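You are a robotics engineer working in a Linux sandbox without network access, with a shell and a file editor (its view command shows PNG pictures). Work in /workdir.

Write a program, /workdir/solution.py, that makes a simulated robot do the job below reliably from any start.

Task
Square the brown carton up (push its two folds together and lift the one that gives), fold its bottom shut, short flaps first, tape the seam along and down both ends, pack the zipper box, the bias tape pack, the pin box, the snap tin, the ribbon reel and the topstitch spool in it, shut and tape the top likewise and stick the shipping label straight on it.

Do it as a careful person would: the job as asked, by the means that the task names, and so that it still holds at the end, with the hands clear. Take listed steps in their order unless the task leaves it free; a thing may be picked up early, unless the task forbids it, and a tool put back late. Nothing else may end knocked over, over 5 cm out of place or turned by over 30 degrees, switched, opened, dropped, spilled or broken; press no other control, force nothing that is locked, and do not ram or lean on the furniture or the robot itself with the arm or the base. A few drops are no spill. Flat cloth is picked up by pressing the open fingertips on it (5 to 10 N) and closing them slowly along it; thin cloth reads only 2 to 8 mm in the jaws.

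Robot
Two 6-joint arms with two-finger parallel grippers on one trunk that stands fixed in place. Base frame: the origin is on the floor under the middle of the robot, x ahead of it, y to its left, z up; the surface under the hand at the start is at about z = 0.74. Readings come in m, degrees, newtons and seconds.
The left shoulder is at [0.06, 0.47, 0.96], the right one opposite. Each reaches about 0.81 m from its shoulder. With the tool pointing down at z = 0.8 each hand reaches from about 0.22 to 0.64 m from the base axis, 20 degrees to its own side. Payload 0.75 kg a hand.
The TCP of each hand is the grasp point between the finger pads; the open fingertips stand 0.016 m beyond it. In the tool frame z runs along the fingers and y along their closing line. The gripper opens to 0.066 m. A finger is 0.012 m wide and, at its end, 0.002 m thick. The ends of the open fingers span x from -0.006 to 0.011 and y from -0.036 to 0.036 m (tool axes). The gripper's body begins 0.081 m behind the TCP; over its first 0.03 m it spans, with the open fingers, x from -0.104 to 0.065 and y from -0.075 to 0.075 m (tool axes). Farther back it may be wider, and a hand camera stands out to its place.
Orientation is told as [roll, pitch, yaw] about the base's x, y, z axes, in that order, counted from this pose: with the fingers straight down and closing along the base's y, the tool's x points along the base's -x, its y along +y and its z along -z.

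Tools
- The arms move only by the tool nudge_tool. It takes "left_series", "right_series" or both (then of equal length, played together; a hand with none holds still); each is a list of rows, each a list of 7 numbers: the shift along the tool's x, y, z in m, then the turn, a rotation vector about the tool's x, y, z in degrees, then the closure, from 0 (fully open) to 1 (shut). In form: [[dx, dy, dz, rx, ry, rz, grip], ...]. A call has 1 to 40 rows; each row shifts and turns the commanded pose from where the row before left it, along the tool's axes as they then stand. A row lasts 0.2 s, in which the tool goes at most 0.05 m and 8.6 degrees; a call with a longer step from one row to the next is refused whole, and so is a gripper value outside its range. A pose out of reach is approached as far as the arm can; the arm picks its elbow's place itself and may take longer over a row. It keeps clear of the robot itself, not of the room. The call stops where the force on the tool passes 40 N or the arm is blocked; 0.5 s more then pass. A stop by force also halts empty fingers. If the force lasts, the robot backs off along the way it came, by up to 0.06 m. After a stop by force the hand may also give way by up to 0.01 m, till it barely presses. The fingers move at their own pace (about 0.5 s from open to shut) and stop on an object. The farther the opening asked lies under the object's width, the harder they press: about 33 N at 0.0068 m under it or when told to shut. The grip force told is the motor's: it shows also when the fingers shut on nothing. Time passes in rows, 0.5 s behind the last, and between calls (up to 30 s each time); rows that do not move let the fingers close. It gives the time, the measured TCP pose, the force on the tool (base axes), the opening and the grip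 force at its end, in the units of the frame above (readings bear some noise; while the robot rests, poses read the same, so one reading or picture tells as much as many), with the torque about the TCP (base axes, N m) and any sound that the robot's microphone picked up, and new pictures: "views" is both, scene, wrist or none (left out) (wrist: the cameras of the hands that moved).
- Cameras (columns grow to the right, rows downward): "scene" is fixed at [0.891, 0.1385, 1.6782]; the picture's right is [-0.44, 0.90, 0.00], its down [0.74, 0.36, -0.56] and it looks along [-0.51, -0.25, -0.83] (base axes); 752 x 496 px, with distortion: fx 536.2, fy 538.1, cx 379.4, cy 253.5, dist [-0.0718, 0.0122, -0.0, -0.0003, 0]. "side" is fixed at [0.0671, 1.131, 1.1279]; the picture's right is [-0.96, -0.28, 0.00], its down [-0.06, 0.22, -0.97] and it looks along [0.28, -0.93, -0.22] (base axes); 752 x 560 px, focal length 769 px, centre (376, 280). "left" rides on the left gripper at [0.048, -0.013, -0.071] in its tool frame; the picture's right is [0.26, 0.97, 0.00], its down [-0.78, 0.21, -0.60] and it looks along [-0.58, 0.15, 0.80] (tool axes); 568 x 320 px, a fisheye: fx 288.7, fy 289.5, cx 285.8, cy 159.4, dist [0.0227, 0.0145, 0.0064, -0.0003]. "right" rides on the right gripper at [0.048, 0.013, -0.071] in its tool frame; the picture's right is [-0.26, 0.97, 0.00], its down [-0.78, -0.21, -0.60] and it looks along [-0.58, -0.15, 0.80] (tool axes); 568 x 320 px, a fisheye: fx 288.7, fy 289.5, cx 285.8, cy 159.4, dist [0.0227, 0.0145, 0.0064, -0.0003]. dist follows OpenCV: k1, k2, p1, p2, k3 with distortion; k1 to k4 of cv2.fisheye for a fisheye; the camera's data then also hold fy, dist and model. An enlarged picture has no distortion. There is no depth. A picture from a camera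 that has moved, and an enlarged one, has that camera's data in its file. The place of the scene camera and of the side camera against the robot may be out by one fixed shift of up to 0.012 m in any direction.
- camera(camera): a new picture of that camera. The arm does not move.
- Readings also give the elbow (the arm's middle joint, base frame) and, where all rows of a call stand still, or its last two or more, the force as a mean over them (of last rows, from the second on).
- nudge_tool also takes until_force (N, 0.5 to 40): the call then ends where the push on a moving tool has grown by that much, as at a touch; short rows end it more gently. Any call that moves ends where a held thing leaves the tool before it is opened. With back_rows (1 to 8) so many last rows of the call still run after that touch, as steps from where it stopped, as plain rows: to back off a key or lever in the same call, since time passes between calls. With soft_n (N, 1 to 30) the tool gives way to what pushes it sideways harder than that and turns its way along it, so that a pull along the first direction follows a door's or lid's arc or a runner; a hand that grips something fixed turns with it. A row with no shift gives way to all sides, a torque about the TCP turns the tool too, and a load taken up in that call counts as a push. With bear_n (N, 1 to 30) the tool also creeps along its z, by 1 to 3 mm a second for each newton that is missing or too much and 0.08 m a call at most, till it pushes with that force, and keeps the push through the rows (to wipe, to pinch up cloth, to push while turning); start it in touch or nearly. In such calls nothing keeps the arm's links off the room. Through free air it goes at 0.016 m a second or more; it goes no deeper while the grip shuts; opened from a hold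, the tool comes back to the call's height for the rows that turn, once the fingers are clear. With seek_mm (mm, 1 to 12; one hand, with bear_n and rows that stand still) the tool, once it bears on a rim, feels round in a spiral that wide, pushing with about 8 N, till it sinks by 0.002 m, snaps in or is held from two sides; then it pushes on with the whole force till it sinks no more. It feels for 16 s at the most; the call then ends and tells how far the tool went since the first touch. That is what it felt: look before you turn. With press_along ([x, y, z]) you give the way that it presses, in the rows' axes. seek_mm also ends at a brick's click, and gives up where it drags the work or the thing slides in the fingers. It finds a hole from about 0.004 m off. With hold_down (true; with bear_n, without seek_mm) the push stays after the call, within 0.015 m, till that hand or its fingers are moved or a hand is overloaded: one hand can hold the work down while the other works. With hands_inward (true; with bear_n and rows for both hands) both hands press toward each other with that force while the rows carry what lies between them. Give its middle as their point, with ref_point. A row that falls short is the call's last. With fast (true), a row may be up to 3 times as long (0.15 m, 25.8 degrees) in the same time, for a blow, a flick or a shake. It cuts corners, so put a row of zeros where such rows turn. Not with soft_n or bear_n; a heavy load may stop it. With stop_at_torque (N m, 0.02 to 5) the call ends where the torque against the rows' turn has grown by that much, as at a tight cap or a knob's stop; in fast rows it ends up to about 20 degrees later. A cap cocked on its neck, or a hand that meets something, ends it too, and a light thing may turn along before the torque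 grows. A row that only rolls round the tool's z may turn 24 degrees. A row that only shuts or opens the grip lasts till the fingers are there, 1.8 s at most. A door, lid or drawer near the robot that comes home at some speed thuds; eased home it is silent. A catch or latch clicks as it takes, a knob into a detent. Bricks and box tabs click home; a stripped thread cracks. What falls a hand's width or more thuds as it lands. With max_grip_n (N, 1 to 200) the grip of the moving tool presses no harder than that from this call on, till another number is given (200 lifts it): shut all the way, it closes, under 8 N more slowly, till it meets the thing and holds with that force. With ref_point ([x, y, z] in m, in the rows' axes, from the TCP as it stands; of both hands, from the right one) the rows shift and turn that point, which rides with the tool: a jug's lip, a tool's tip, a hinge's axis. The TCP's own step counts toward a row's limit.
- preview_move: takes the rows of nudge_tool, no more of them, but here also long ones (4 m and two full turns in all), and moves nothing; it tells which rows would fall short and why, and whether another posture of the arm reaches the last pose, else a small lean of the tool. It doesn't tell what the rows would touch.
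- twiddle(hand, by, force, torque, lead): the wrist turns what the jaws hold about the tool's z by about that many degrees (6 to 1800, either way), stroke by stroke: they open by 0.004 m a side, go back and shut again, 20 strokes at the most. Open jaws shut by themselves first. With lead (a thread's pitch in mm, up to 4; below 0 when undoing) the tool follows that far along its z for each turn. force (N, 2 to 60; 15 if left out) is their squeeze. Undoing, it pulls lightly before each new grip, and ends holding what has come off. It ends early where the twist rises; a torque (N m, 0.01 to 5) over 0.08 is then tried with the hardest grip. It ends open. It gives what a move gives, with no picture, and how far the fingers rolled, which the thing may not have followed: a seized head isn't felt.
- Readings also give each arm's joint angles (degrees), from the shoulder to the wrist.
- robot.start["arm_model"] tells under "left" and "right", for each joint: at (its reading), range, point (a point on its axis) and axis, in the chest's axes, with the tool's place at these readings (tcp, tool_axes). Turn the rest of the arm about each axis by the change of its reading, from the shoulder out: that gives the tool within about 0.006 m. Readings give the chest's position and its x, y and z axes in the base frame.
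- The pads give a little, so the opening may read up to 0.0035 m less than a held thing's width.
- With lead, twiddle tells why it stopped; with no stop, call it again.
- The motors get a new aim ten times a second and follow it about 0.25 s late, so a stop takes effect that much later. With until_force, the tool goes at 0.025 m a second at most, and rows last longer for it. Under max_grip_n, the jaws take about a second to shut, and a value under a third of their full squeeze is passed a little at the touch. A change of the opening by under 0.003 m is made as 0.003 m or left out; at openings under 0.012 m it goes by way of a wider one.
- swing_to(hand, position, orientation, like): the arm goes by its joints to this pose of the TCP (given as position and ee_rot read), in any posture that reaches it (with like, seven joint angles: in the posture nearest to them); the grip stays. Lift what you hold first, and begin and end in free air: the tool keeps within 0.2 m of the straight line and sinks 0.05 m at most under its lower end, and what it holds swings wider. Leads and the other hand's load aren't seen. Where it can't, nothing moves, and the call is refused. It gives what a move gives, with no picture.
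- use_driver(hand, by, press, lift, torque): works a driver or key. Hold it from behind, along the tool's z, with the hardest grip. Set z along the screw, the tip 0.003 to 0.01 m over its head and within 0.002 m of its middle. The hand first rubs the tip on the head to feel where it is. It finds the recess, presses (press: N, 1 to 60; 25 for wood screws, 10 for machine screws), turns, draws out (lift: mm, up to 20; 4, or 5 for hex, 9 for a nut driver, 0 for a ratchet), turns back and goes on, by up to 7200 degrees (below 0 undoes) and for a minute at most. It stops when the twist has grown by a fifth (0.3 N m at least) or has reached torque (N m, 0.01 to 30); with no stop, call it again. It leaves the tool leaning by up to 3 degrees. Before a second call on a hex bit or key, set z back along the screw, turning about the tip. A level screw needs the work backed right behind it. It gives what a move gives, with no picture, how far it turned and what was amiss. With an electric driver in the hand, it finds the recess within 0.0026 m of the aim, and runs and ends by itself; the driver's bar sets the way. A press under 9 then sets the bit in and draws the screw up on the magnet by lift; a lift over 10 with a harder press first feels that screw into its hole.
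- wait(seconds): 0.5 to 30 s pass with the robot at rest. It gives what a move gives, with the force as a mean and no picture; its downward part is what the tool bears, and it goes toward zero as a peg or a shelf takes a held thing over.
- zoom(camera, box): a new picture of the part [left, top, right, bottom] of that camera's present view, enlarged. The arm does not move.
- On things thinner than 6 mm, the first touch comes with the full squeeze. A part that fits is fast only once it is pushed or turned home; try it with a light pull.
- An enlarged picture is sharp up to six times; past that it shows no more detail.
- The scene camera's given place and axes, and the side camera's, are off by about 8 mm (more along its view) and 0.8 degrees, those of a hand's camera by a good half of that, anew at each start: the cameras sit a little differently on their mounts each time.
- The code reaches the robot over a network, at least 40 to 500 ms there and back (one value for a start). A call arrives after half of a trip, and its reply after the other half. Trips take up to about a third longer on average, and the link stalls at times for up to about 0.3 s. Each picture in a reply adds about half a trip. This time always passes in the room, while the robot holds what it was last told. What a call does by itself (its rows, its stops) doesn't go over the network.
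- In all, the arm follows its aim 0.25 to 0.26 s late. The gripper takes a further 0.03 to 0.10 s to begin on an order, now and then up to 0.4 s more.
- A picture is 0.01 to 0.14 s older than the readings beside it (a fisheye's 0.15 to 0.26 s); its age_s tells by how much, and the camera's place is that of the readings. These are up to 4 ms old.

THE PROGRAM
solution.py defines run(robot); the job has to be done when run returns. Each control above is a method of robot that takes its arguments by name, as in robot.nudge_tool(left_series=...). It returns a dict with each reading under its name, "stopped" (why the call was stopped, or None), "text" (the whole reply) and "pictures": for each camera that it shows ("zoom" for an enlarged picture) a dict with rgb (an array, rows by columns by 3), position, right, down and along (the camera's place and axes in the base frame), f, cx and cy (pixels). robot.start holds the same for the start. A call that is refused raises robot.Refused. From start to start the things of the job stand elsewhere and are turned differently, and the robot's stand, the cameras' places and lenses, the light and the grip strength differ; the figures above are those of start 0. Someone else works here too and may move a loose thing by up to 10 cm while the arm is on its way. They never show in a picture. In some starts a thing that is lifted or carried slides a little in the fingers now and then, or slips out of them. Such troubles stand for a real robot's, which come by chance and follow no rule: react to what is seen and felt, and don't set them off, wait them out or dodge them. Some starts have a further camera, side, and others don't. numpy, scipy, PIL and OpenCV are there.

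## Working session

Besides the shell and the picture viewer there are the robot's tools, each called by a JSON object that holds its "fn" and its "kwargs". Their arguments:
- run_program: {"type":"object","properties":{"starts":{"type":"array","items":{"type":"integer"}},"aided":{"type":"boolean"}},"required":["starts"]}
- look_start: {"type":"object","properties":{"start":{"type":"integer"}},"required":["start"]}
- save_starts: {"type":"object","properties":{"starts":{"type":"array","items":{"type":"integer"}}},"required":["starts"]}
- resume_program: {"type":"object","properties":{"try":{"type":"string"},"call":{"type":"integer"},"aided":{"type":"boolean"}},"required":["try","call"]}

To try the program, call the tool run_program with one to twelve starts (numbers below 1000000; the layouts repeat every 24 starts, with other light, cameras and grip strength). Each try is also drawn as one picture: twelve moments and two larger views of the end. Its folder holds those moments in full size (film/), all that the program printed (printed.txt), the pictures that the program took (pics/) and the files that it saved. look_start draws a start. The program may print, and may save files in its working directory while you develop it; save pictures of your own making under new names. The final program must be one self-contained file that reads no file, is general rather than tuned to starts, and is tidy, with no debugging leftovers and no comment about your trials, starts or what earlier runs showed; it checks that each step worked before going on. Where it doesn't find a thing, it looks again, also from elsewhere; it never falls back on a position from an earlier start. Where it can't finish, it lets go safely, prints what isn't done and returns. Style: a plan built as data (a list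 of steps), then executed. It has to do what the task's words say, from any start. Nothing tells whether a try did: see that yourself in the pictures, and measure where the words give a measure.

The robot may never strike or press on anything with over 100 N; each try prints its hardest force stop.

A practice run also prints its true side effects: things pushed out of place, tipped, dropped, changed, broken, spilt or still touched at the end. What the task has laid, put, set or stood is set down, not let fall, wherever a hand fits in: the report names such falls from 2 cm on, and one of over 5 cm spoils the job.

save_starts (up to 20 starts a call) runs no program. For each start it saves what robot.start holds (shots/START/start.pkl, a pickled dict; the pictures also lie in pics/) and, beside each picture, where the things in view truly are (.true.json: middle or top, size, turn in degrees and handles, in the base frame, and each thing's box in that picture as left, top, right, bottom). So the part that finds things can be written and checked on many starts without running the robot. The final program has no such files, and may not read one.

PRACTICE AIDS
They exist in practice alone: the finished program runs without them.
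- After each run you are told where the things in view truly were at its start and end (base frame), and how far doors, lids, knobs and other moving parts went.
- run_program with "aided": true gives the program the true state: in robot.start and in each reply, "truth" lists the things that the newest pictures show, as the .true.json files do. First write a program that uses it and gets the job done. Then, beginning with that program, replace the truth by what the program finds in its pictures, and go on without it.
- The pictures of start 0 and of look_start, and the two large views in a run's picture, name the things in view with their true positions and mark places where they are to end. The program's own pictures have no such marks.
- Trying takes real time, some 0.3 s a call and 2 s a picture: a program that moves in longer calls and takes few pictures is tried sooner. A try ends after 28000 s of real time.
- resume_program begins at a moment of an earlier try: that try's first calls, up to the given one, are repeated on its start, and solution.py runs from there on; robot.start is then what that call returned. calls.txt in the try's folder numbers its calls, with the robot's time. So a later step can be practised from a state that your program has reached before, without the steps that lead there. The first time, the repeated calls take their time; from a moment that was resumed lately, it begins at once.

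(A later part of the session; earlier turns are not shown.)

```bash
cd /workdir; for f in runs/024_start23/solution.py runs/025_start23/solution.py dev/x_tipup.py dev/x_short.py dev/x_crease.py dev/x_yaw.py dev/x_long.py dev/x_gun.py dev/x_flip.py ; do echo "#### $f"; cat $f; done
```

```text
#### runs/024_start23/solution.py
import sys
sys.path.insert(0,'/workdir/dev')
from dbg import *
def run(robot):
    b=begin(robot)
    def frame():
        c=b.T['brown carton']; o=vec(*c['centre'][:2],.74); C=rot(Z*c['yaw']); return c['yaw'],lambda x,y,z:o+C@vec(x,y,z)
    yaw,W=frame()
    RL=attitude(yaw+90-10,45,90); lt=vec(0,-.002,.016); edge=-.1355
    RR=attitude(yaw+180,45,90); lo=vec(0,-.0355,.016)
    b.move(left=[at(W(.02,edge-.015,.12),RL,lt,1),at(W(.02,edge-.015,.02),RL,lt)],right=at(W(.305,-.035,.12),RR,lo,0))
    b.move(left=at(W(.02,edge-.015,-.006),RL,lt),speed=.04,free=()); b.rep('left','table',None,lt)
    z0=(b.left.p+b.left.R@lt)[2]-.74
    t=at(W(.02,edge-.015,z0+.009),RL,lt); b.move(left=t,speed=.04); b.settle(left=t[:2],within=.0015); b.rep('left','settled',t,lt)
    b.move(left=[at(W(.02,edge+y,z0+z),RL,lt) for y,z in ((.008,.008),(.016,.002),(.019,-.006))],speed=.03,free=()); b.rep('left','in',None,lt); b.snap(W(.1,0,.05),.25)
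    yaw,W=frame(); y=-.035
    b.move(right=at(W(.305,y,.015),RR,lo),free=('right',))
    b.move(right=at(W(.305,y,-.004),RR,lo),speed=.04,free=()); b.rep('right','table',None,lo)
    z0=(b.right.p+b.right.R@lo)[2]-.74
    b.move(right=at(W(.277,y,z0),RR,lo),speed=.04,free=())
    arc=lambda A:[at(W(.12+.157*cosd(a),y,z0+.157*sind(a)),RR,lo) for a in A]
    for A in ((8,16,25),(35,45),(35,25,15,5),(15,25,35,45,55,65),(75,85,92),(80,70,60,50,40)):
        b.move(right=arc(A),speed=.08,free=()); b.rep('right','arc%d'%A[-1],None,lo); b.rep('left',pt=lt); b.snap(W(.1,0,.05),.25)
    b.save('sq')
#### runs/025_start23/solution.py
import sys
sys.path.insert(0,'/workdir/dev')
from dbg import *
def run(robot):
    b=begin(robot,'sq')
    def frame():
        c=b.T['brown carton']; o=vec(*c['centre'][:2],.74); C=rot(Z*c['yaw']); return c['yaw'],lambda x,y,z:o+C@vec(x,y,z)
    yaw,W=frame(); y=-.035; z0=0
    RR=attitude(yaw+180,45,90); lo=vec(0,-.0355,.016)
    def arc(a0,a1,tag=''):
        A=np.linspace(a0,a1,int(abs(a1-a0)/12)+2)[1:]
        b.move(right=[at(W(.12+.157*cosd(a),y,z0+.157*sind(a)),RR,lo) for a in A],speed=.15,free=()); b.rep('right',tag+'arc%d'%a1,None,lo); b.snap(W(.1,0,.05),.25)
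    arc(40,3)
    arc(3,92); b.call('wait',seconds=15); arc(92,3,'held ')
    arc(3,120); arc(120,20)
    arc(20,145); arc(145,30); b.call('wait',seconds=10); b.snap(W(.1,0,.05),.25)
    b.save('sq2')
#### dev/x_tipup.py
import sys
sys.path.insert(0,'/workdir/dev')
from dbg import *
tip=vec(0,0,.016)
def pinch(c,tilt,g,yaw=0,lean0=82,bend=(0,0),r=.055,up=.01):
    C=rot(Z*yaw)@rot(Y*tilt); out={}
    for (h,s),be in zip((('left',1),('right',-1)),bend):
        B=rot(Z*-s*be); p=vec(-.05,s*.122,up)+B@vec(-r,0,0)
        out[h]=(c+C@p,C@B@attitude(0,lean0,0),g)
    return out
def paths(P): return {h:[p[h] for p in P] for h in SIDES}
def run(robot):
    b=begin(robot,'pre'); L,Rr=b.left,b.right
    c=vec(.509,-.023-.022,.829)
    def rep(t): b.rep('left',t,None,tip); b.rep('right','',None,tip)
    obst(tube=(c,(.135,.135,.087)))
    b.move(left=[(L.p+vec(-.06,.1,.12),)],right=[(Rr.p+vec(-.06,-.08,.12),)])
    P=pinch(c+vec(-.04,0,.06),25,0,r=.12)
    b.swing(**{h:(p[0]+Y*(.1 if h=='left' else -.1),p[1],0) for h,p in P.items()})
    b.move(**paths([P,pinch(c,0,0,r=.112,lean0=70,up=.02)])); b.snap(c,.3); obst(tube=None)
    b.move(**pinch(c,0,0),speed=.08); b.move(**pinch(c,0,1),rest=4,free=()); rep('pinched'); b.snap(c,.3)
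    c2=vec(.44,-.08,.74+.135)
    P=[pinch(c+(c2-c)*[t/90,t/90,0]+Z*(.135*sind(t)+.089*cosd(t)-.089+.015),t,1,bend=(t/90*15,0)) for t in range(0,91,10)]
    b.move(**paths(P),speed=.1,spin=25,free=()); rep('air'); b.snap(c2,.3)
    b.move(**pinch(c2-Z*.003,90,1,bend=(15,0)),speed=.04,free=(),rest=2); rep('down'); b.snap(c2,.3)
    b.move(**pinch(c2,90,.3,bend=(15,0)),rest=3); b.move(**pinch(c2,90,.3,bend=(25,10),r=.115),speed=.1); b.snap(c2,.3)
    b.save('up')
#### dev/x_short.py
import sys
sys.path.insert(0,'/workdir/dev')
from dbg import *
tip=vec(0,0,.016)
def paths(P): return {h:[p[h] for p in P] for h in SIDES}
def run(robot):
    b=begin(robot,'up'); L,Rr=b.left,b.right
    c=vec(.435,-.077,.926)
    def rep(t): b.rep('left',t,None,tip); b.rep('right','',None,tip)
    def flap(a,r=.055,lean=None):
        if lean is None: lean=np.interp(a,(0,90,130,150),(55,35,15,2))
        return {h:at(c+vec(0,s*(.124-r*sind(a)+.004*cosd(a)),r*cosd(a)+.004*sind(a)),attitude(-90*s,lean,90*s*SP),tip,1) for h,s in (('left',1),('right',-1))}
    SP=-1
    obst(tube=(c-Z*.05,(.089,.124,.135)))
    b.move(left=(L.p+vec(0,.08,.01),L.R@rot(X*0)),right=(Rr.p+vec(0,-.08,.01),))
    b.swing(**{h:(p[0]+Y*(.03 if h=='left' else -.03),p[1],1) for h,p in flap(-30).items()})
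    obst(tube=(c-Z*.095,(.089,.124,.092)))
    def arc(A,**k):
        b.move(**paths([flap(a,**k) for a in A]),speed=.1,free=()); rep(str(A[-1])); b.snap(c,.25)
    arc([-30,0,20,40,60,75,90]); arc([70,50,30,10,-10]); arc([10,30,50,70,90,110,130]); arc([110,90,70,50,30,10,-10])
    b.save('short')
    arc([10,30,50,70,90,110,130,150]); arc([130,110,90,70,50,30,10,-10]); b.call('wait',seconds=10); b.snap(c,.25)
    b.save('short2')
#### dev/x_crease.py
import sys
sys.path.insert(0,'/workdir/dev')
from dbg import *
tip=vec(0,0,.016)
def paths(P): return {h:[p[h] for p in P] for h in SIDES}
def run(robot):
    b=begin(robot,'short'); L,Rr=b.left,b.right
    c=vec(.433,-.074,.926); C=rot(Z*3)
    def rep(t): b.rep('left',t,None,tip); b.rep('right','',None,tip)
    obst(near=(c+vec(-.087,0,.044),(.002,.12,.044)),far=(c+vec(.087,0,.044),(.002,.12,.044)))
    def crease(d,z,w):
        return {h:at(c+C@vec(.012,s*(.12-d+w/2),z),C@attitude(0,12,0),tip,1-w/.066) for h,s in (('left',1),('right',-1))}
    b.move(left=(L.p+vec(0,.03,.04),),right=(Rr.p+vec(0,-.03,.04),))
    b.swing(**crease(.045,.06,.066)); b.snap(c,.25)
    b.move(**crease(.045,-.035,.066),speed=.08,free=()); rep('in'); b.snap(c,.25)
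    for w in (.04,.026,.018,.012):
        b.move(**crease(w/2+.001,-.035,w),speed=.04,rest=3,free=()); rep(str(w)); b.snap(c,.25)
    b.move(**crease(.04,-.035,.066),rest=2,free=()); b.move(**crease(.04,.06,.066),speed=.08); b.snap(c,.25)
    b.save('creased')
#### dev/x_yaw.py
import sys
sys.path.insert(0,'/workdir/dev')
from dbg import *
tip=vec(0,0,.016)
def paths(P): return {h:[p[h] for p in P] for h in SIDES}
def run(robot):
    b=begin(robot,'short'); L,Rr=b.left,b.right
    c=vec(.433,-.073,.926)
    def rep(t): b.rep('left',t,None,tip); b.rep('right','',None,tip)
    obst(tube=(c-Z*.05,(.089,.124,.138)))
    def grip(c,yaw,g,z=.055): return (c+rot(Z*yaw)@vec(-.087,0,z),attitude(yaw-90,0,0),g)
    b.move(left=[(L.p+vec(-.03,.12,.02),)],right=[(Rr.p+vec(0,-.04,.08),)])
    b.swing(right=grip(c+vec(0,-.08,0),3,.3,.125)); b.move(right=grip(c,3,.3,.125)); obst(tube=None)
    b.move(right=grip(c,3,.3),speed=.1); b.move(right=grip(c,3,1),rest=3,free=()); b.rep('right','pinch')
    c2=vec(.46,-.11,.926)
    b.move(right=[grip(c+(c2-c)*k,3+87*k,1,.058) for k in np.linspace(0,1,10)],speed=.1,spin=30,free=(),rest=2); b.rep('right','turned'); b.snap(c2,.25)
    b.move(right=grip(c2,90,.3),rest=2); b.move(right=grip(c2,90,.3,.125)); b.snap(c2,.25)
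    b.save('yawed')
    t=b.T['brown carton']
    if abs(t['yaw'])<30: c=np.array(t['centre'])*vec(1,1,0)+rot(Z*t['yaw'])@vec(0,.087,.926); C=rot(Z*t['yaw'])
    else: c=c2; C=np.eye(3)
    obst(tube=(c-Z*.05,(.124,.089,.138)))
    def flap(a,r=.055):
        y=.089-r*sind(a)+.004*cosd(a); z=r*cosd(a)+.004*sind(a)
        return dict(right=at(c+C@vec(.03,-y,z),C@attitude(90,np.interp(a,(0,90),(55,35)),90),tip,1),
                    left=at(c+C@vec(-.03,y,z+.007),C@attitude(-45,40,180),vec(0,.035,.016),0))
    b.move(right=(Rr.p+vec(0,-.08,0),))
    b.swing(**{h:(p[0]+Y*(.03 if h=='left' else -.03),p[1],p[2]) for h,p in flap(-30).items()})
    obst(tube=(c-Z*.095,(.124,.089,.092)))
    b.move(**paths([flap(a) for a in (-30,0,20,40,60,75,90,95)]),speed=.1,free=()); rep('90'); b.snap(c,.25)
    b.move(left=at(c+C@vec(-.02,0,.002),C@attitude(-45,40,180),tip,0),speed=.05,free=()); rep('astride')
    b.move(right=[flap(a)['right'] for a in (70,40,0)]); b.rep('left','hold',None,tip); b.snap(c,.2); b.call('camera',camera='left')
    b.c,b.C=c,C; b.save('held')
#### dev/x_long.py
import sys
sys.path.insert(0,'/workdir/dev')
from dbg import *
tip=vec(0,0,.016)
def paths(P): return {h:[p[h] for p in P] for h in SIDES}
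def run(robot):
    b=begin(robot,'creased'); L,Rr=b.left,b.right
    c=vec(.434,-.078,.926)
    def rep(t): b.rep('left',t,None,tip); b.rep('right','',None,tip)
    def grip(c,yaw,g,z=.055): return (c+rot(Z*yaw)@vec(-.087,0,z),attitude(yaw-90,0,0),g)
    b.move(left=[(L.p+vec(0,.03,.05),),(L.p+vec(-.03,.15,.05),)],right=[(Rr.p+vec(0,0,.05),),(Rr.p+vec(0,-.06,.08),)])
    b.swing(right=grip(c+vec(0,-.08,0),3,.3,.125)); b.move(right=grip(c,3,.3,.125)); obst(tube=None)
    b.move(right=grip(c,3,.3),speed=.1); b.move(right=grip(c,3,1),rest=3,free=()); b.rep('right','pinch')
    c2=vec(.46,-.12,.926)
    b.move(right=[grip(c+(c2-c)*k,3+87*k,1,.055) for k in np.linspace(0,1,10)],speed=.1,spin=30,free=(),rest=2); b.rep('right','turned')
    c=c2; C=np.eye(3)
    obst(tube=(c-Z*.095,(.124,.089,.092)))
    top=vec(0,-.034,.016)
    def arc(s,a,r,lead):
        n=vec(0,-s*cosd(a),-sind(a)); d=vec(0,-s*sind(a),cosd(a))
        return c+vec(0,s*.085,.004)+d*r+n*(lead-.004)
    def lf(a,lead=.008,x=-.01): return at(arc(1,a,np.interp(a,(40,60,75,90),(.068,.056,.048,.046)),lead)+X*x,attitude(-75,35,-90),top,0)
    def rf(a,r=.065,lead=.008): return at(arc(-1,a,r,lead)+X*.02,attitude(90,np.interp(a,(0,90),(55,42)),90),tip,1)
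    c=c+vec(0,-.012,0)
    p=lf(-30); b.swing(left=(p[0]+Y*.03,p[1],p[2]))
    b.move(left=[lf(a) for a in (-30,0,20,40,60,75,90)],speed=.1,free=()); rep('90'); b.snap(c,.25)
    b.move(right=grip(c2,90,.3),rest=2); b.move(right=grip(c2,90,.3,.125)); b.move(right=(Rr.p+vec(0,-.08,0),))
    p=rf(-30); b.swing(right=(p[0]-Y*.03,p[1],p[2])); b.snap(c,.25)
    c=c+vec(0,.012,0)
    b.move(right=[rf(a) for a in (-30,0,20,40,60,75,90)],speed=.1,free=()); rep('90'); b.snap(c,.25)
    b.c,b.C=c,C; b.save('both')
    b.move(left=at(c+C@vec(-.04,.028,.0),attitude(-45,40,0),top,0),speed=.05,spin=25,free=()); rep('turned')
    b.move(left=at(c+C@vec(-.04,0,-.006),attitude(-45,40,0),tip,0),speed=.05,free=()); rep('astride')
    b.move(right=[rf(a,lead=0) for a in (70,40,0)]); b.rep('left','hold',None,tip)
    b.snap(c,.2); b.call('camera',camera='left'); b.save('held')
#### dev/x_gun.py
import sys
sys.path.insert(0,'/workdir/dev')
from dbg import *
tip=vec(0,0,.016); H=50
GRIP=vec(-.05,-.017,-.005); ROLLER=vec(.141,-.05,0); NOSE=vec(.153,-.05,-.029); GT=np.diag([1.,-1,-1]); UP=rot(Z*-90)@rot(Y*90)
def gpose(P,G,pt,grip=None): return (P+G@(GRIP-pt),G@GT,grip)
def carton(b):
    t=b.T['brown carton']
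    if t['centre'][2]<.8: return vec(.46,-.12,.926),rot(Z*(H-90))
    C=rot(Z*t['yaw']); return np.array(t['centre'])*vec(1,1,0)+C@vec(0,.087,.926),C
def run(robot):
    b=begin(robot,'creased'); L,Rr=b.left,b.right
    c=vec(.434,-.078,.926)
    def rep(t): b.rep('left',t,None,tip); b.rep('right','',None,tip)
    def grip(c,yaw,g,z=.055): return (c+rot(Z*yaw)@vec(-.087,-.035,z),attitude(yaw-90,0,0),g)
    b.move(left=[(L.p+vec(0,.03,.05),),(L.p+vec(-.03,.15,.05),)],right=[(Rr.p+vec(0,0,.05),),(Rr.p+vec(0,-.06,.08),)])
    b.swing(right=grip(c+vec(0,-.08,0),3,.3,.125)); b.move(right=grip(c,3,.3,.125))
    b.move(right=grip(c,3,.3),speed=.1); b.move(right=grip(c,3,1),rest=3,free=()); b.rep('right','pinch')
    c2=vec(.46,-.12,.926)
    b.move(right=[grip(c+(c2-c)*k,3+(H-3)*k,1,.053) for k in np.linspace(0,1,10)],speed=.1,spin=30,free=(),rest=2); b.rep('right','turned')
    C=rot(Z*(H-90)); c=c2+C@vec(0,-.008,0)
    obst(tube=(c-Z*.095,(.124,.089,.085),C))
    def arc(s,a,r,lead,x):
        n=vec(0,-s*cosd(a),-sind(a)); d=vec(0,-s*sind(a),cosd(a))
        return c+C@(vec(x,s*.085,.004)+d*r+n*(lead-.004))
    RL=attitude(-58,40,0)
    def lf(a,lead=.008): return at(arc(1,a,.065,lead,-.035),RL,tip,1)
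    def rf(a,lead=.008): return at(arc(-1,a,.062,lead,.035),attitude(H,np.interp(a,(0,90),(55,45)),90),tip,1)
    p=lf(-30); b.swing(left=(p[0]+C@Y*.03,p[1],p[2]))
    b.move(left=[lf(a) for a in (-30,0,20,40,60,75,90)]+[lf(90,.028)],speed=.1,free=()); rep('90'); b.snap(c,.25)
    b.move(right=grip(c2,H,.3),rest=2); b.move(right=grip(c2,H,.3,.125)); b.move(right=(Rr.p+C@vec(.03,-.08,0),))
    p=rf(-30); b.swing(right=(p[0]-C@Y*.03,p[1],p[2]))
    b.move(right=[rf(a) for a in (-30,0,20,40,60,75,90)]+[rf(90,.02)],speed=.1,free=()); rep('90'); b.snap(c,.25)
    c,C=carton(b)
    b.move(left=[lf(90,0),at(c+C@vec(-.04,0,.008),RL,tip,0)],speed=.05,rest=2,free=()); rep('astride')
    b.move(left=at(c+C@vec(-.04,0,-.018),RL,tip,0),speed=.05,free=())
    b.move(right=[rf(a,lead=0) for a in (70,40,0)]); b.rep('left','hold',None,tip)
    b.snap(c,.2); b.save('held')
    t=b.T['red tape gun']; g=np.array(t['centre']); G0=rot(Z*t['yaw'])
    b.move(right=(Rr.p+vec(0,-.1,.03),))
    b.swing(right=gpose(g+Z*.12,G0,vec(0,0,0),0)); b.move(right=gpose(g+Z*.06,G0,vec(0,0,0),0))
    b.move(right=gpose(g,G0,vec(0,0,0),0),speed=.08); b.settle(right=gpose(g,G0,vec(0,0,0),0)); b.move(right=(None,None,1),rest=4,free=()); b.rep('right','grip',q=True)
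    geom.PAY['right']=(geom.GUN-GRIP)@GT
    beta=-8; p0=g+G0@GRIP; p1=Rr.shoulder+rot(Z*beta)@X*.47; path=[]
    def nose_down(P,G): return (vec(P[0],P[1],.74+(G@(GRIP-NOSE))[2]),G@GT)
    for s in np.linspace(0,1,13)[1:]:
        path.append(nose_down(p0+(p1-p0)*s-Y*.05*np.sin(np.pi*s),rot(Z*(t['yaw']+s*(180+beta-t['yaw'])))@rot(Y*min(3,12*s))))
    b.move(right=path,speed=.15,free=()); b.rep('right','yawed',q=True)
    Rr.weight,Rr.weight_at=2.,vec(.07,-.02,0)
    b.move(right=[nose_down(p1,rot(Z*(180+beta))@rot(Y*p)) for p in np.linspace(3,90,12)[1:]],speed=.15,spin=35,free=()); b.rep('right','up',q=True)
    Rr.weight=4.5
    c,C=carton(b)
    def ro(x,z,phi=-10,y=0): return gpose(c+C@vec(x,y,z+.008),C@rot(Y*phi)@UP,ROLLER)
    b.move(right=[(p1*vec(1,1,0)+Z*1.05,None),ro(.2,-.06,y=-.08),ro(.17,-.06)],speed=.15,free=()); b.rep('right','far',q=True); print(Rr.q-Rr.goal_q)
    b.snap(c+vec(.1,0,.05),.3); b.Gt,b.ro=gun_in_tool(b,GT); b.call('camera',camera='left'); b.call('camera',camera='right')
    b.save('gunup')
#### dev/x_flip.py
import sys
sys.path.insert(0,'/workdir/dev')
from dbg import *
tip=vec(0,0,.016); H=45
GRIP=vec(-.05,-.017,-.005); ROLLER=vec(.141,-.05,0); NOSE=vec(.153,-.05,-.029); GT=np.diag([1.,-1,-1]); UP=rot(Z*-90)@rot(Y*90)
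def gpose(P,G,pt,grip=None): return (P+G@(GRIP-pt),G@GT,grip)
def run(robot):
    b=begin(robot,'gunback'); L,Rr=b.left,b.right; print(b.T['bias tape pack']['centre'])
    # ---- flip
    t=b.T['brown carton']; yaw=t['yaw']; o=np.array(t['centre'])*vec(1,1,0)+rot(Z*yaw)@vec(0,.087,0)
    if t['centre'][2]<.8: yaw=-35; o=vec(.46,-.135,0)
    def body(o,yaw,th,dz=0):
        return vec(o[0],o[1],.74+dz+.0945*abs(cosd(th))+.089*abs(sind(th))),rot(Z*yaw)@rot(X*th)
    def hold(o,yaw,th,p,R,g,dz=0):
        m,B=body(o,yaw,th,dz); return (m+B@p,B@R,g)
    m,B=body(o,yaw,0); obst(tube=(m,(.124,.089,.0945),B))
    RA=attitude(yaw+90,25,0); A=lambda z:at(m+B@vec(.02,.04,.0945+z),RA,tip,1)
    PL=attitude(0,60,0); lp=lambda x:vec(x,.09,-.0495)
    b.swing(['left'],right=(A(.07)[0]-B@Y*.12,RA,1),left=hold(o,yaw,0,lp(-.2)+Z*.15,PL,.25))
    b.move(right=A(.05),left=hold(o,yaw,0,lp(-.17)+Z*.02,PL,.25))
    b.move(right=A(-.02),speed=.06,free=()); b.rep('right','anchor',None,tip)
    b.move(left=hold(o,yaw,0,lp(-.15),PL,.25),speed=.08); b.rep('left','before',q=True); b.call('camera',camera='left')
    b.snap(m,.25,'side'); b.snap(m,.25)
    b.move(left=hold(o,yaw,0,lp(-.12),PL,.25),speed=.05,free=()); b.rep('left','in')
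    for dy in (-.012,-.025,.015,0):
        p=A(-.02); b.move(right=(p[0]+B@Y*dy,p[1]),speed=.03,free=()); b.rep('right','dy%.3f'%dy,None,tip); b.rep('left'); b.snap(m,.25,'side'); print({k[13:]:v['now'] for k,v in b.Tnow.items() if 'top flap' in k})
        if b.T['brown carton left top flap']['now']>4: break
    b.move(left=hold(o,yaw,0,lp(-.102),PL,.25),speed=.05,free=())
    b.rep('left','in'); b.move(left=(None,None,1),rest=3,free=()); b.rep('left','pinch'); b.snap(m,.25,'side')
    if L.width<.002: return
    b.move(right=[A(.06),(A(.08)[0]-B@Y*.2,RA)])
    obst(tube=None)
    o2=vec(.425,-.135,0); y2=H-90
    b.move(left=[hold(o+(o2-o)*k,yaw+(y2-yaw)*k,90*k,lp(-.11),PL,1,.004*min(1,8*k,8-8*k)) for k in np.linspace(0,1,13)[1:]],speed=.1,spin=25,free=(),rest=2); b.rep('left','lying',q=True); b.snap(m,.25)
    b.move(left=(None,None,.6),rest=2,free=()); b.move(left=hold(o2,y2,90,lp(-.17),PL,.6),speed=.08); b.snap(m,.25)
    b.save('lying')
    m,B=body(o2,y2,90); obst(tube=(m,(.124,.089,.0945),B))
    PR=rot(X*180)@attitude(0,45,0); rp=lambda d:vec(-.07-d,.087,-.075-d)
    b.move(left=(L.p+vec(-.04,.1,.06),))
    p=hold(o2,y2,90,rp(.09),PR,.4); b.swing(left=(p[0]+Z*.04,p[1],.4))
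    b.move(left=[hold(o2,y2,90,rp(.04),PR,.4)]); b.call('camera',camera='left'); obst(tube=None)
    b.move(left=[hold(o2,y2,90,rp(0),PR,.4)],speed=.08); b.move(left=(None,None,1),rest=3,free=()); b.rep('left','pinch',q=True)
    b.move(left=[hold(o2,y2,th,rp(0),PR,1,.004*(th<179)) for th in np.linspace(90,180,12)[1:]],speed=.1,spin=25,free=(),rest=2); b.rep('left','up',q=True); b.snap(m,.25)
    b.move(left=(None,None,.6),rest=2,free=()); b.move(left=hold(o2,y2,180,rp(.06),PR,.6),speed=.08); b.snap(m,.25)
    b.save('upright')
```

```bash
cd /workdir; for f in dev/x_pack.py runs/065_start23/solution.py dev/dbg.py dev/geom.py dev/lib.py dev/viz.py; do echo "#### $f"; cat $f; done
```

```text
#### dev/x_pack.py
import sys
sys.path.insert(0,'/workdir/dev')
from dbg import *
tip=vec(0,0,.016); H=45
ITEMS={'ribbon reel':(.052,.052,.028),'bias tape pack':(.08,.05,.022),'pin box':(.072,.046,.024),'zipper box':(.095,.044,.028),'topstitch spool':(.039,.039,.056),'snap tin':(.054,.054,.03)}
# x,y,base z, lean, grip offset
SLOTS={'ribbon reel':(0,.047,.005,22,0),'bias tape pack':(-.03,-.026,.008,4,.018),'pin box':(.03,-.026,.008,4,.018),'zipper box':(0,-.028,.031,4,.018),'topstitch spool':(0,.047,.033,18,0),'snap tin':(0,-.022,.059,4,0)}
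def carton(b):
    f=b.T['brown carton']; yaw=f['yaw']; C=rot(Z*yaw)
    if f['centre'][2]<.77 or abs(f['centre'][2]-.792)>.01: return vec(.4325,-.142,.74),rot(Z*-45)
    return np.array(f['centre'])*vec(1,1,0)+C@vec(0,-.087,.74),C
def run(robot):
    b=begin(robot,'upright'); L,Rr=b.left,b.right
    c,C=carton(b); HZ=.105
    def rep(t): b.rep('left',t,None,tip); b.rep('right','',None,tip)
    def look(): b.snap(c+Z*.1,.25)
    def arc(s,a,r,off,x):
        n=vec(0,-s*cosd(a),-sind(a)); d=vec(0,-s*sind(a),cosd(a))
        return c+C@(vec(x,s*.085,HZ)+d*r+n*off)
    RL=attitude(-52,38,0); RR=attitude(H,10,90)
    obst(tube=(c+Z*.05,(.124,.089,.05),C),end=(c+C@vec(-.122,0,.14),(.002,.083,.045),C),end2=(c+C@vec(.122,0,.14),(.002,.083,.045),C))
    def hook(a,off=-.006,dz=0): return dict(left=at(arc(1,a,.06,off,0)+Z*dz,RL,tip,1),right=at(arc(-1,a,.06,off,0)+Z*dz,RR,tip,1))
    def paths(P): return {h:[p[h] for p in P] for h in SIDES}
    b.move(left=(L.p+vec(0,.12,.04),None,1)); b.swing(**hook(0,.012,.06)); b.move(**hook(0,.016),speed=.08); rep('in')
    b.move(**paths([hook(a) for a in (0,-20,-40,-60,-80,-90)]),speed=.08,free=()); rep('90'); look()
    b.move(**paths([hook(a,.008) for a in (-70,-50,-30)]+[hook(-20,.008,.07)]),speed=.1); look()
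    b.save('spread')
    b.move(left=(vec(.36,.2,1.0),),right=(Rr.p+C@vec(0,-.08,0),))
    c,C=carton(b); a=b.T['brown carton back top flap'].get('now',-45); a=a if a<-10 else -45
    def nip(c,C,a,g,r=.062): return (c+C@vec(-.02,-.087+r*sind(a),HZ+r*cosd(a)),C@attitude(90,-a,90),g)
    b.move(right=nip(c,C,a,.3,.12)); b.move(right=nip(c,C,a,.3),speed=.1); b.move(right=(None,None,1),rest=3,free=()); b.rep('right','pinch')
    c=vec(.46,-.18,.74); C=rot(Z*(H-90))
    b.move(right=nip(c,C,a,1),speed=.06,free=(),rest=2); b.move(right=(None,None,.5),rest=2); b.move(right=[nip(c,C,a,.5,.12)]); b.move(right=(Rr.p+Z*.08,)); look()
    c,C=carton(b)
    obst(tube=None,**{f'w{s}':(c+C@vec(0,s*.085,.052),(.12,.002,.052),C) for s in(1,-1)},**{f'f{s}':(c+C@vec(0,s*(.085+.0415*sind(-a)),HZ+.0415*cosd(a)),(.12,.002,.0415),C@rot(X*s*a)) for s in(1,-1)},end=(c+C@vec(-.122,0,.092),(.002,.083,.092),C),end2=(c+C@vec(.122,0,.092),(.002,.083,.092),C))
    T=vec(.335,.02,.74); wait_l=(vec(.36,.24,.98),attitude(-30,0,0)); wait_r=(c+C@vec(0,-.04,.25),attitude(H,10,0))
    def pick(h,name,p,heading,lean,off=0):
        l,w,z=ITEMS[name]; R=attitude(heading,lean); P=vec(p[0],p[1],.74+min(z+.002,z*.85+.006))+rot(Z*heading)@X*off; arm=b.arms[h]
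        b.move(**{h:[(vec(*(P-R[:,2]*.05)[:2],max(.9,arm.p[2]-.04)),R,0),(P-R[:,2]*.05,R)]}); b.call('camera',camera=h)
        b.move(**{h:(P,R)},speed=.1); b.move(**{h:(None,None,1)},rest=4,free=(),max_grip_n=12); b.rep(h,name)
        b.move(**{h:[(P+Z*.07,R)]},free=()); return P[2]-.74
    def put(h,name,P,R,above):
        arm=b.arms[h]; w=arm.width
        b.move(**{h:[(vec(P[0],P[1],above),R),(P+Z*.02,R)]},speed=.15); b.move(**{h:(P-Z*.002,R)},speed=.06,free=()); b.rep(h,'put')
        if h=='right': b.call('camera',camera=h)
        b.move(**{h:(None,None,max(0,1-(w+.012)/.066))},rest=2,free=()); b.move(**{h:(vec(P[0],P[1],above),R)},speed=.15)
    b.swing(right=wait_r,left=wait_l)
    for name,(x,y,z0,lean,off) in SLOTS.items():
        t=b.T[name]; p=np.array(t['centre']); l,w,z=ITEMS[name]; bear=np.degrees(np.arctan2(p[1]-.47,p[0]-.06))
        hd=bear if l==w else wrap(t['yaw'],180)
        g=pick('left',name,p,hd,0)
        put('left',name,T+Z*g,attitude(H,0),.9); b.move(left=wait_l)
        b.snap(T,.2); p=np.array(b.T[name]['centre']); p=p if np.linalg.norm(p[:2]-T[:2])<.05 else T
        b.move(right=(T+vec(-.01,-.03,.23),attitude(H,max(lean,12))))
        g=pick('right',name,p,H,max(lean,6),off); b.move(right=(T+vec(-.01,-.03,.24),attitude(H,max(lean,12))),free=())
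        put('right',name,c+C@vec(x,y+off,z0+g),C@attitude(90,lean),.98); b.move(right=wait_r); b.call('camera',camera='right'); b.say(); c,C=carton(b)
        if name in b.Tnow: print('   in carton',f_(C.T@(np.array(b.Tnow[name]['centre'])-c)*1000),b.Tnow[name]['yaw'],b.Tnow[name]['tilt'])
    look(); b.save('packed')
#### runs/065_start23/solution.py
import sys
sys.path.insert(0,'/workdir/dev')
from harness import *
def tape(j):
    rig=j.rig
    rig.move(right=[j.roll(0.2, -0.04, 0, -0.08), j.roll(0.17, -0.05, 20), j.roll(0.16, -0.055, 45)],speed=0.12, free=())
    j.roller = j.eyes.roller(j.roller)
    def go(*P):
        rig.move(right=[j.roll(*p) for p in P],speed=.04,free=())
        if j.eyes.dry: return
        rig.snap(j.carton(P[-1][0],0,.1),.15,say=False); G,ro=gun_in_tool(rig,GUN_TO_TOOL,False); r=j.right; L=lambda v:f_((j.carton.local(r.p+r.R@v)-Z*(j.rim+.004))*1000)
        w=j.carton.R.T@r.R@G
        print(f_(np.array(P[-1][:3])*(1000,1000,1)),'read',L(j.roller),'true',L(ro),'phi %.0f'%np.degrees(np.arctan2(-w[2,1],-w[2,0])),'axis',f_(w[:,2]*57),'F',f_(j.carton.R.T@r.force),'w%.0f'%(r.width*1000))
    go((.15,-.022,45,-.005),(.111,-.022,45,-.005)); go((.111,.02,45,-.007)); go((.112,.036,42,-.01)); go((.111,0,36,-.013)); go((.1,-.006,24,-.013),(.08,-.008,8,-.013)); go((.02,-.01,-18,-.013))
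    R = j.carton.R @ attitude(-53, 50)
    rig.move(left=[at(j.carton(-0.05, 0, j.rim + 0.045), j.left.goal[1], TIP, 0), at(j.carton(-0.04, 0.06, j.rim + 0.045), R, TIP, 1)], speed=0.08)
    rig.move(left=at(j.carton(-0.02, 0.062, j.rim - 0.036), R, TIP, 1), speed=0.05, free=())
    go((-.05,-.016,-26,-.014),(-.11,-.018,-30,-.016)); go((-.135,-.016,-34,-.014)); go((-.122,.004,-56,-.012)); go((-.092,0,-60,-.012)); go((-.088,-.04,-60,-.01))
    rig.move(right=[j.roll(-0.155, -0.04, -35), j.roll(-0.17, 0.1, -10)], speed=0.08, free=())
    rig.move(left=[at(j.carton(-0.02, 0.07, j.rim + 0.06), R, TIP, 1), (vec(0.42, 0.25, 1.05), R)], speed=0.15)
    if not j.eyes.dry: rig.snap(j.carton(0,0,.07),.25); rig.snap(j.carton(0,0,.05),.2,'side')
Job.tape=tape
def run(robot):
    drive(robot,[('tape',)],'061_start23/s369.pkl')
#### dev/dbg.py
import os,pickle,time
from core import *
import lib
from lib import project,truth
np.set_printoptions(precision=3,suppress=True,linewidth=160)
f_=lambda v:','.join('%d'%round(x) for x in v)
Arm.weight=0.; Arm.weight_at=np.zeros(3)
class Dbg:
    n=0; quiet=False
    def call(s,name,**a):
        s.n+=1; r=getattr(s.robot,name)(**a)
        if name not in('camera','zoom'):
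            for ln in r['text'].split('\n'):
                if not any(ln.startswith(k) for k in ('t:','left_','right_','chest','stops so','stopped')) and 'joints allow' not in ln and ln.strip(): print('   NOTE',s.n,ln[:200])
            if r['stopped']: print('   STOP',s.n,r['stopped'][:160])
        if 'truth' in r and r['truth']: s.T={**getattr(s,'T',{}),**truth(r)}; s.Tnow=truth(r)
        return r
    def rep(s,h,tag='',want=None,pt=(0,0,0),q=False):
        a=s.arms[h]; g=want or a.goal; pt=np.array(pt)
        print(f"[{s.n}]{tag} {h[0]} p={f_((a.p+a.R@pt)*1000)} e={f_((a.p+a.R@pt-g[0]-g[1]@pt)*1000)} r={f_(rotvec(a.R@g[1].T))} F={f_(a.force)} w={a.width*1000:.0f}"+(f" q={f_(a.q)}" if q else ''))
    def snap(s,P,size=.25,cam='scene',say=True):
        pic=s.fixed[cam]; u,v=project(pic,P)[0]; k=size*pic['f']/np.linalg.norm(np.array(P)-pic['position']); H,W=pic['rgb'].shape[:2]
        r=s.call('zoom',camera=cam,box=[float(x) for x in (max(0,u-k),max(0,v-k*.66),min(W,u+k),min(H,v+k*.66))])
        if say: s.say()
        return r
    def say(s):
        T=getattr(s,'Tnow',{}); out=[]
        for n,t in sorted(T.items()):
            if 'now' in t and 'back wall' not in n: out.append(''.join(w[0] for w in n.split()[2:4])+'=%d'%t['now'])
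        o=lambda n:(f"{n.split()[-1]}({f_(np.array(T[n]['centre'])*1000)} yaw {T[n].get('yaw')} tilt {T[n].get('tilt')}) " if n in T else '')
        print(f'   [{s.n}] T',o('brown carton')+o('red tape gun'),' '.join(out))
    def save(s,name):
        pickle.dump({k:v for k,v in s.__dict__.items() if k not in('robot','reply')},open(f'/workdir/dev/st/{name}.pkl','wb')); print('SAVED',name,'at call',s.n)
class DRig(Dbg,Rig): pass
def begin(robot,name=None,cls=DRig):
    if name:
        b=cls.__new__(cls); b.__dict__.update(pickle.load(open(f'/workdir/dev/st/{name}.pkl','rb'))); b.robot=robot
        if 'left_position' in robot.start: b.note(robot.start)
    else:
        b=cls(robot); b.fixed={k:v for k,v in robot.start['pictures'].items() if k in('scene','side')}; b.T=b.Tnow=truth(robot.start)
    return b
def at(P,R,pt,grip=None): return (np.array(P,float)-R@np.array(pt),R,grip)
from scipy.optimize import least_squares
def gun_true(b,guess):
    t=b.T['red tape gun']; c=np.array(t['centre']); h=np.array(t['handles'][0])
    def res(x):
        G=rot(x)@guess; hz=np.hypot(G[0,0],G[1,0])
        return np.r_[(G@vec(-.093,-.017,0)-(h-c))*1000,np.degrees(np.arccos(np.clip(G[2,2],-1,1)))-t['tilt'],wrap(np.degrees(np.arctan2(G[1,0],G[0,0]))-t['yaw'])*hz*(hz>.3)]
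    s=least_squares(res,np.zeros(3)); return c,rot(s.x)@guess
def gun_in_tool(b,guess,say=True):
    r=b.right; c,G=gun_true(b,r.R@guess); Gt=r.R.T@G; ro=r.R.T@(c+G@vec(.141,-.05,0)-r.p)
    if say: print('      gun: roller',f_((c+G@vec(.141,-.05,0))*1000),'in tool',f_(ro*1000),'turn',f_(rotvec(Gt@np.diag([1.,-1,-1]))),'w',f_(G[:,2]*100),'phi %.0f'%np.degrees(np.arctan2(-G[2,1],-G[2,0])))
    return Gt,ro

import geom
def obst(**boxes):
    """obst(name=(centre,half[,R]) or None)"""
    for k,v in boxes.items():
        if v is None: geom.OBST.pop(k,None)
        else: geom.OBST[k]=(np.array(v[0],float),v[2] if len(v)>2 else np.eye(3),np.array(v[1],float))
#### dev/geom.py
import numpy as np
def grid(x,y,z,s=.012):
    g=[np.linspace(a,b,max(2,int((b-a)/s)+1)) for a,b in (x,y,z)]
    P=np.stack(np.meshgrid(*g),-1).reshape(-1,3)
    on=np.zeros(len(P),bool)
    for i,(a,b) in enumerate((x,y,z)): on|=np.isclose(P[:,i],a)|np.isclose(P[:,i],b)
    return P[on]
FIX={'rail':grid((-.03,.03),(-.075,.075),(-.111,-.081)),'d405':grid((-.11,-.03),(-.024,.024),(-.15,-.098)),
     'cube':grid((.04,.066),(-.026,.026),(-.09,-.062)),'body':grid((-.035,.035),(-.04,.04),(-.22,-.111),.02)}
def fingers(w):
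    P=[]
    for d in np.arange(0,.098,.008):
        for s in (1,-1):
            for x in (max(-.03,-.006-.4*d),min(.03,.011+.4*d)):
                P.append((x,s*w/2,.016-d))
            P.append((.002,s*(w/2+.003+min(.035,.47*d)),.016-d))
    P=np.array(P); return {'tip':P[P[:,2]>-.005],'finger':P[P[:,2]<=-.005]}
def cloud(a,q,w):
    p,R,ax,pts=a.chain(q); out={k:p+v@R.T for k,v in {**FIX,**fingers(w)}.items()}
    if a.side in PAY: out['pay']=p+PAY[a.side]@R.T
    out['fore']=np.linspace(pts[2],pts[3],12); return out
RAD={'fore':.035}
def sdf(P,c,R,h):
    d=np.abs((P-c)@R)-h; return np.linalg.norm(np.maximum(d,0),axis=1)+np.minimum(d.max(1),0)
OBST={}
BASE={'table':(np.array([.7,0,.64]),np.eye(3),np.array([.5,1,.1])),'robot':(np.array([-.04,0,.63]),np.eye(3),np.array([.2,.6,.2]))}
PAY={}
_a=np.radians(np.arange(0,360,15))
GUN=np.vstack([grid((-.153,-.03),(-.028,-.006),(-.018,.018))]+[np.c_[.0365+.053*np.cos(_a),.0095+.053*np.sin(_a),_a*0+w] for w in (-.029,.029)]+[np.array([(.1315,-.023,w) for w in (-.029,.029)])])
#### dev/lib.py
import numpy as np, time, os, pickle
from scipy.spatial.transform import Rotation as Rot
R0=np.diag([-1.,1.,-1.])
def rpy2R(e): return Rot.from_euler('xyz',e,degrees=True).as_matrix()@R0
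def R2rpy(R): return Rot.from_matrix(R@R0).as_euler('xyz',degrees=True)
def rv(R): return Rot.from_matrix(R).as_rotvec(degrees=True)
def rot(v): return Rot.from_rotvec(np.array(v,float),degrees=True).as_matrix()
def unit(v): v=np.array(v,float); return v/np.linalg.norm(v)
def frame(z,y=None,x=None):
    z=unit(z)
    if y is not None:
        y=np.array(y,float); y=unit(y-z*(y@z)); return np.c_[np.cross(y,z),y,z]
    x=np.array(x,float); x=unit(x-z*(x@z)); return np.c_[x,np.cross(z,x),z]
class Bot:
    def __init__(s,robot):
        s.r=robot; s.last=robot.start; s.n=0
        s.cmd={h:s.meas(h) for h in ('left','right')}
        s.g={'left':0.,'right':0.}
    def meas(s,h): return np.array(s.last[h+'_position']),rpy2R(s.last[h+'_ee_rot'])
    def rep(s,h,tag='',q=False):
        p,R=s.meas(h); c,C=s.cmd[h]
        f=lambda v:','.join('%d'%round(x) for x in v)
        print(f"[{s.n}]{tag} {h[0]} p={f(p*1000)} e={f((p-c)*1000)} r={f(rv(R@C.T))} F={f(s.last[h+'_wrist_force'])} w={s.last[h+'_width']*1000:.0f}"+(f" q={f(s.last[h+'_joint angles'])}" if q else ''))
    def move(s,left=None,right=None,step=.03,turn=7.,views='none',hold=0,**kw):
        W={h:(w if isinstance(w,list) else [w]) for h,w in (('left',left),('right',right)) if w is not None}
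        K=max(len(w) for w in W.values()); P={h:[(*s.cmd[h],s.g[h])] for h in W}
        for k in range(K):
            tg={}
            for h,w in W.items():
                a=P[h][-1]; b=list(w[min(k,len(w)-1)])+[None]*3
                tg[h]=tuple(a[i] if b[i] is None else b[i] for i in range(3))
            n=int(max(1,max(np.ceil(max(np.linalg.norm(tg[h][0]-P[h][-1][0])/step,np.linalg.norm(rv(P[h][-1][1].T@tg[h][1]))/turn)-1e-6) for h in W)))
            for h in W:
                a=P[h][-1]; b=tg[h]; w=rv(a[1].T@b[1])
                for i in range(1,n+1): P[h].append((a[0]+(np.array(b[0])-a[0])*i/n,a[1]@rot(w*i/n),b[2]))
        for h in W: P[h]+= [P[h][-1]]*hold
        N=len(P[h])-1
        for i0 in range(0,N,40):
            i1=min(N,i0+40); args={}
            for h in W:
                args[h+'_series']=[[*map(float,a[1].T@(b[0]-a[0])),*map(float,rv(a[1].T@b[1])),float(b[2])] for a,b in zip(P[h][i0:i1],P[h][i0+1:i1+1])]
            s.last=s.r.nudge_tool(views=views if i1==N else 'none',**args,**kw); s.n+=1
            for ln in s.last['text'].split('\n'):
                if not any(ln.startswith(k) for k in ('t:','left_','right_','chest','stopped','stops so')) and 'joints allow' not in ln and ln.strip(): print('   NOTE',s.n,ln[:260])
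            for h in W: s.cmd[h]=P[h][i1][:2]; s.g[h]=P[h][i1][2]
            if s.last['stopped']:
                print('STOP',s.last['stopped'][:90])
                for h in W: s.cmd[h]=s.meas(h)
                break
        return s.last
    def cam(s,c):
        s.n+=1; return s.r.camera(camera=c)
    def zoom(s,c,b):
        s.n+=1; return s.r.zoom(camera=c,box=[float(v) for v in b])
    def wait(s,t):
        s.n+=1; s.last=s.r.wait(seconds=t); return s.last
SH={'left':np.array([.06,.47,.96]),'right':np.array([.06,-.47,.96])}
def ik(h,p,R,flip=False):
    """readings (waist, shoulder, elbow, roll, pitch, wrist) or None"""
    w=np.array(p)-.2*R[:,2]-SH[h]; az=np.arctan2(w[1],w[0]); r=np.hypot(w[0],w[1]); d=np.hypot(r,w[2])
    a,b=.30584,.3
    if d>a+b-1e-4: return None
    el=np.arccos((d*d-a*a-b*b)/(2*a*b)); up=np.arctan2(r,w[2])-np.arctan2(b*np.sin(el),a+b*np.cos(el))
    F=rot([0,0,np.degrees(az)])@rot([0,np.degrees(up+el),0])
    M=F.T@R
    q5=np.arccos(np.clip(M[2,2],-1,1)); q4=np.arctan2(M[1,2],M[0,2]); q6=np.arctan2(M[2,1],-M[2,0])
    if flip: q5=-q5; q4=q4-np.pi*np.sign(q4); q6=q6-np.pi*np.sign(q6)
    s=1 if h=='right' else -1
    return np.degrees([s*az,up-.1956,el+.1956,s*q4,q5,s*q6])
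def okq(q): return q is not None and -104<q[1]<69 and q[2]<178 and abs(q[3])<174 and -105<q[4]<125 and abs(q[5])<174
def truth(r): return {t['name']:t for t in r.get('truth',[])}
def project(pic,P):
    P=np.atleast_2d(P)-np.array(pic['position']); x=P@np.array(pic['right']); y=P@np.array(pic['down']); z=P@np.array(pic['along'])
    m=pic.get('model'); d=pic.get('dist')
    if m=='fisheye':
        r=np.hypot(x,y)+1e-12; t=np.arctan2(r,z); k=t*(1+d[0]*t**2+d[1]*t**4+d[2]*t**6+d[3]*t**8)/r; x,y=x*k,y*k
    else:
        x,y=x/z,y/z
        if m: r2=x*x+y*y; k=1+d[0]*r2+d[1]*r2*r2; x,y=x*k,y*k
    return np.c_[pic['f']*x+pic['cx'],pic.get('fy',pic['f'])*y+pic['cy']]
def snap(b,P,size=.25,cam='scene'):
    pic=b.scene if cam=='scene' else b.side
    u,v=project(pic,P)[0]; s=size*pic['f']/np.linalg.norm(np.array(P)-pic['position']); H,W=pic['rgb'].shape[:2]
    return b.zoom(cam,[max(0,u-s),max(0,v-s*.66),min(W,u+s),min(H,v+s*.66)])
def angles(r):
    T=truth(r); out=[]
    for n,t in T.items():
        if 'now' in t: out.append(n.replace('brown carton ','').replace(' flap','').replace('bottom','B').replace('top','T')+'=%d'%t['now'])
    c=T.get('brown carton'); g=T.get('red tape gun')
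    print('    truth:',c and (c['centre'],c['yaw'],c['tilt']),' '.join(out), g and ('gun',g['centre'],g['yaw'],g['tilt']))
def begin(robot,name=None):
    b=Bot(robot)
    if name:
        d=pickle.load(open(f'/workdir/dev/st/{name}.pkl','rb')); b.__dict__.update(d)
    else:
        b.scene=robot.start['pictures']['scene']; b.side=robot.start['pictures'].get('side')
    return b
def save(b,name):
    os.makedirs('/workdir/dev/st',exist_ok=True)
    pickle.dump({k:v for k,v in b.__dict__.items() if k not in('r','last')},open(f'/workdir/dev/st/{name}.pkl','wb')); print('SAVED',name,'at call',b.n)
def fk(h,q,full=False):
    s=1 if h=='right' else -1
    az,sh,el,q4,q5,q6=s*q[0],q[1],q[2],s*q[3],q[4],s*q[5]
    A=rot([0,0,az]); B=A@rot([0,sh,0]); E=SH[h]+B@[.0595,0,.3]; F=B@rot([0,el,0]); Wp=E+.3*F[:,2]
    G=F@rot([0,0,q4]); H=G@rot([0,q5,0]); R=H@rot([0,0,q6]); p=Wp+.2*R[:,2]
    if not full: return p,R
    ax=[s*A[:,2],A[:,1],A[:,1],s*F[:,2],G[:,1],s*R[:,2]]; pts=[SH[h],SH[h],E,Wp,Wp,Wp]
    J=np.array([np.r_[np.cross(a,p-o),a] for a,o in zip(ax,pts)]).T
    return p,R,J,E,Wp
#### dev/viz.py
import sys,json,cv2,numpy as np
sys.path.insert(0,'/workdir/dev')
from lib import *
from PIL import Image
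def load(f):
    f=f.replace('.png','').replace('.json','')
    p=json.load(open(f+'.json')); p['rgb']=np.array(Image.open(f+'.png').convert('RGB'))
    for k in ('position','right','down','along'): p[k]=np.array(p[k])
    return p
def rect(pic,o,u,v,ur,vr,res=.0005,grid=.01):
    """plane through o; picture right = u, picture up = v"""
    U=np.arange(ur[0],ur[1],res); V=np.arange(vr[1],vr[0],-res)
    P=np.array(o)+U[None,:,None]*np.array(u)+V[:,None,None]*np.array(v)
    px=project(pic,P.reshape(-1,3)).reshape(len(V),len(U),2).astype(np.float32)
    im=cv2.remap(pic['rgb'],px[...,0],px[...,1],cv2.INTER_LINEAR)
    im=(255*(im/255.)**.7).astype(np.uint8)
    if grid:
        g=im.copy()
        for a in np.arange(np.ceil(ur[0]/grid),ur[1]/grid):
            x=int((a*grid-ur[0])/res); cv2.line(g,(x,0),(x,9999),(255,255,255) if a%5 else (0,255,255),1)
            if a%5==0: cv2.putText(im,'%d'%round(a*grid*1000),(x+2,12),0,.4,(255,255,0));cv2.putText(g,'%d'%round(a*grid*1000),(x+2,12),0,.4,(255,255,0))
        for a in np.arange(np.ceil(vr[0]/grid),vr[1]/grid):
            y=int((vr[1]-a*grid)/res); cv2.line(g,(0,y),(9999,y),(255,255,255) if a%5 else (0,255,255),1)
            if a%5==0: cv2.putText(im,'%d'%round(a*grid*1000),(2,y-2),0,.4,(255,255,0));cv2.putText(g,'%d'%round(a*grid*1000),(2,y-2),0,.4,(255,255,0))
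        im=cv2.addWeighted(im,.75,g,.25,0)
    return im
def show(ims,cols=1,out='/tmp/m.png'):
    W=max(i.shape[1] for i in ims);H=max(i.shape[0] for i in ims); rows=(len(ims)+cols-1)//cols
    o=np.zeros((H*rows,W*cols,3),np.uint8)
    for k,i in enumerate(ims): o[k//cols*H:k//cols*H+i.shape[0],k%cols*W:k%cols*W+i.shape[1]]=i if i.ndim==3 else i[...,None]
    Image.fromarray(o).save(out)
def plot(series,W=300,H=200,title='',xr=None,yr=None,line=False):
    """series: list of (x,y)"""
    im=np.full((H,W,3),255,np.uint8); X=np.concatenate([s[0] for s in series]); Y=np.concatenate([s[1] for s in series])
    xr=xr or (X.min(),X.max()+1e-9); yr=yr or (Y.min(),Y.max()+1e-9)
    f=lambda x,y:(int(5+(x-xr[0])/(xr[1]-xr[0])*(W-10)),int(H-5-(y-yr[0])/(yr[1]-yr[0])*(H-22)))
    cv2.line(im,f(xr[0],0),f(xr[1],0),(190,190,190)); cv2.line(im,f(0,yr[0]),f(0,yr[1]),(190,190,190)); cv2.rectangle(im,(0,0),(W-1,H-1),(0,0,0))
    for k,(x,y) in enumerate(series):
        c=[(0,0,220),(220,0,0),(0,150,0),(200,120,0),(150,0,150),(0,150,150)][k%6]; P=[f(a,b) for a,b in zip(x,y)]
        if line: cv2.polylines(im,[np.array(P)],False,c)
        else:
            for p in P: cv2.circle(im,p,2,c,-1)
    cv2.putText(im,'%s x %.3g..%.3g y %.3g..%.3g'%(title,*xr,*yr),(3,12),0,.38,(0,0,0)); return im
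```

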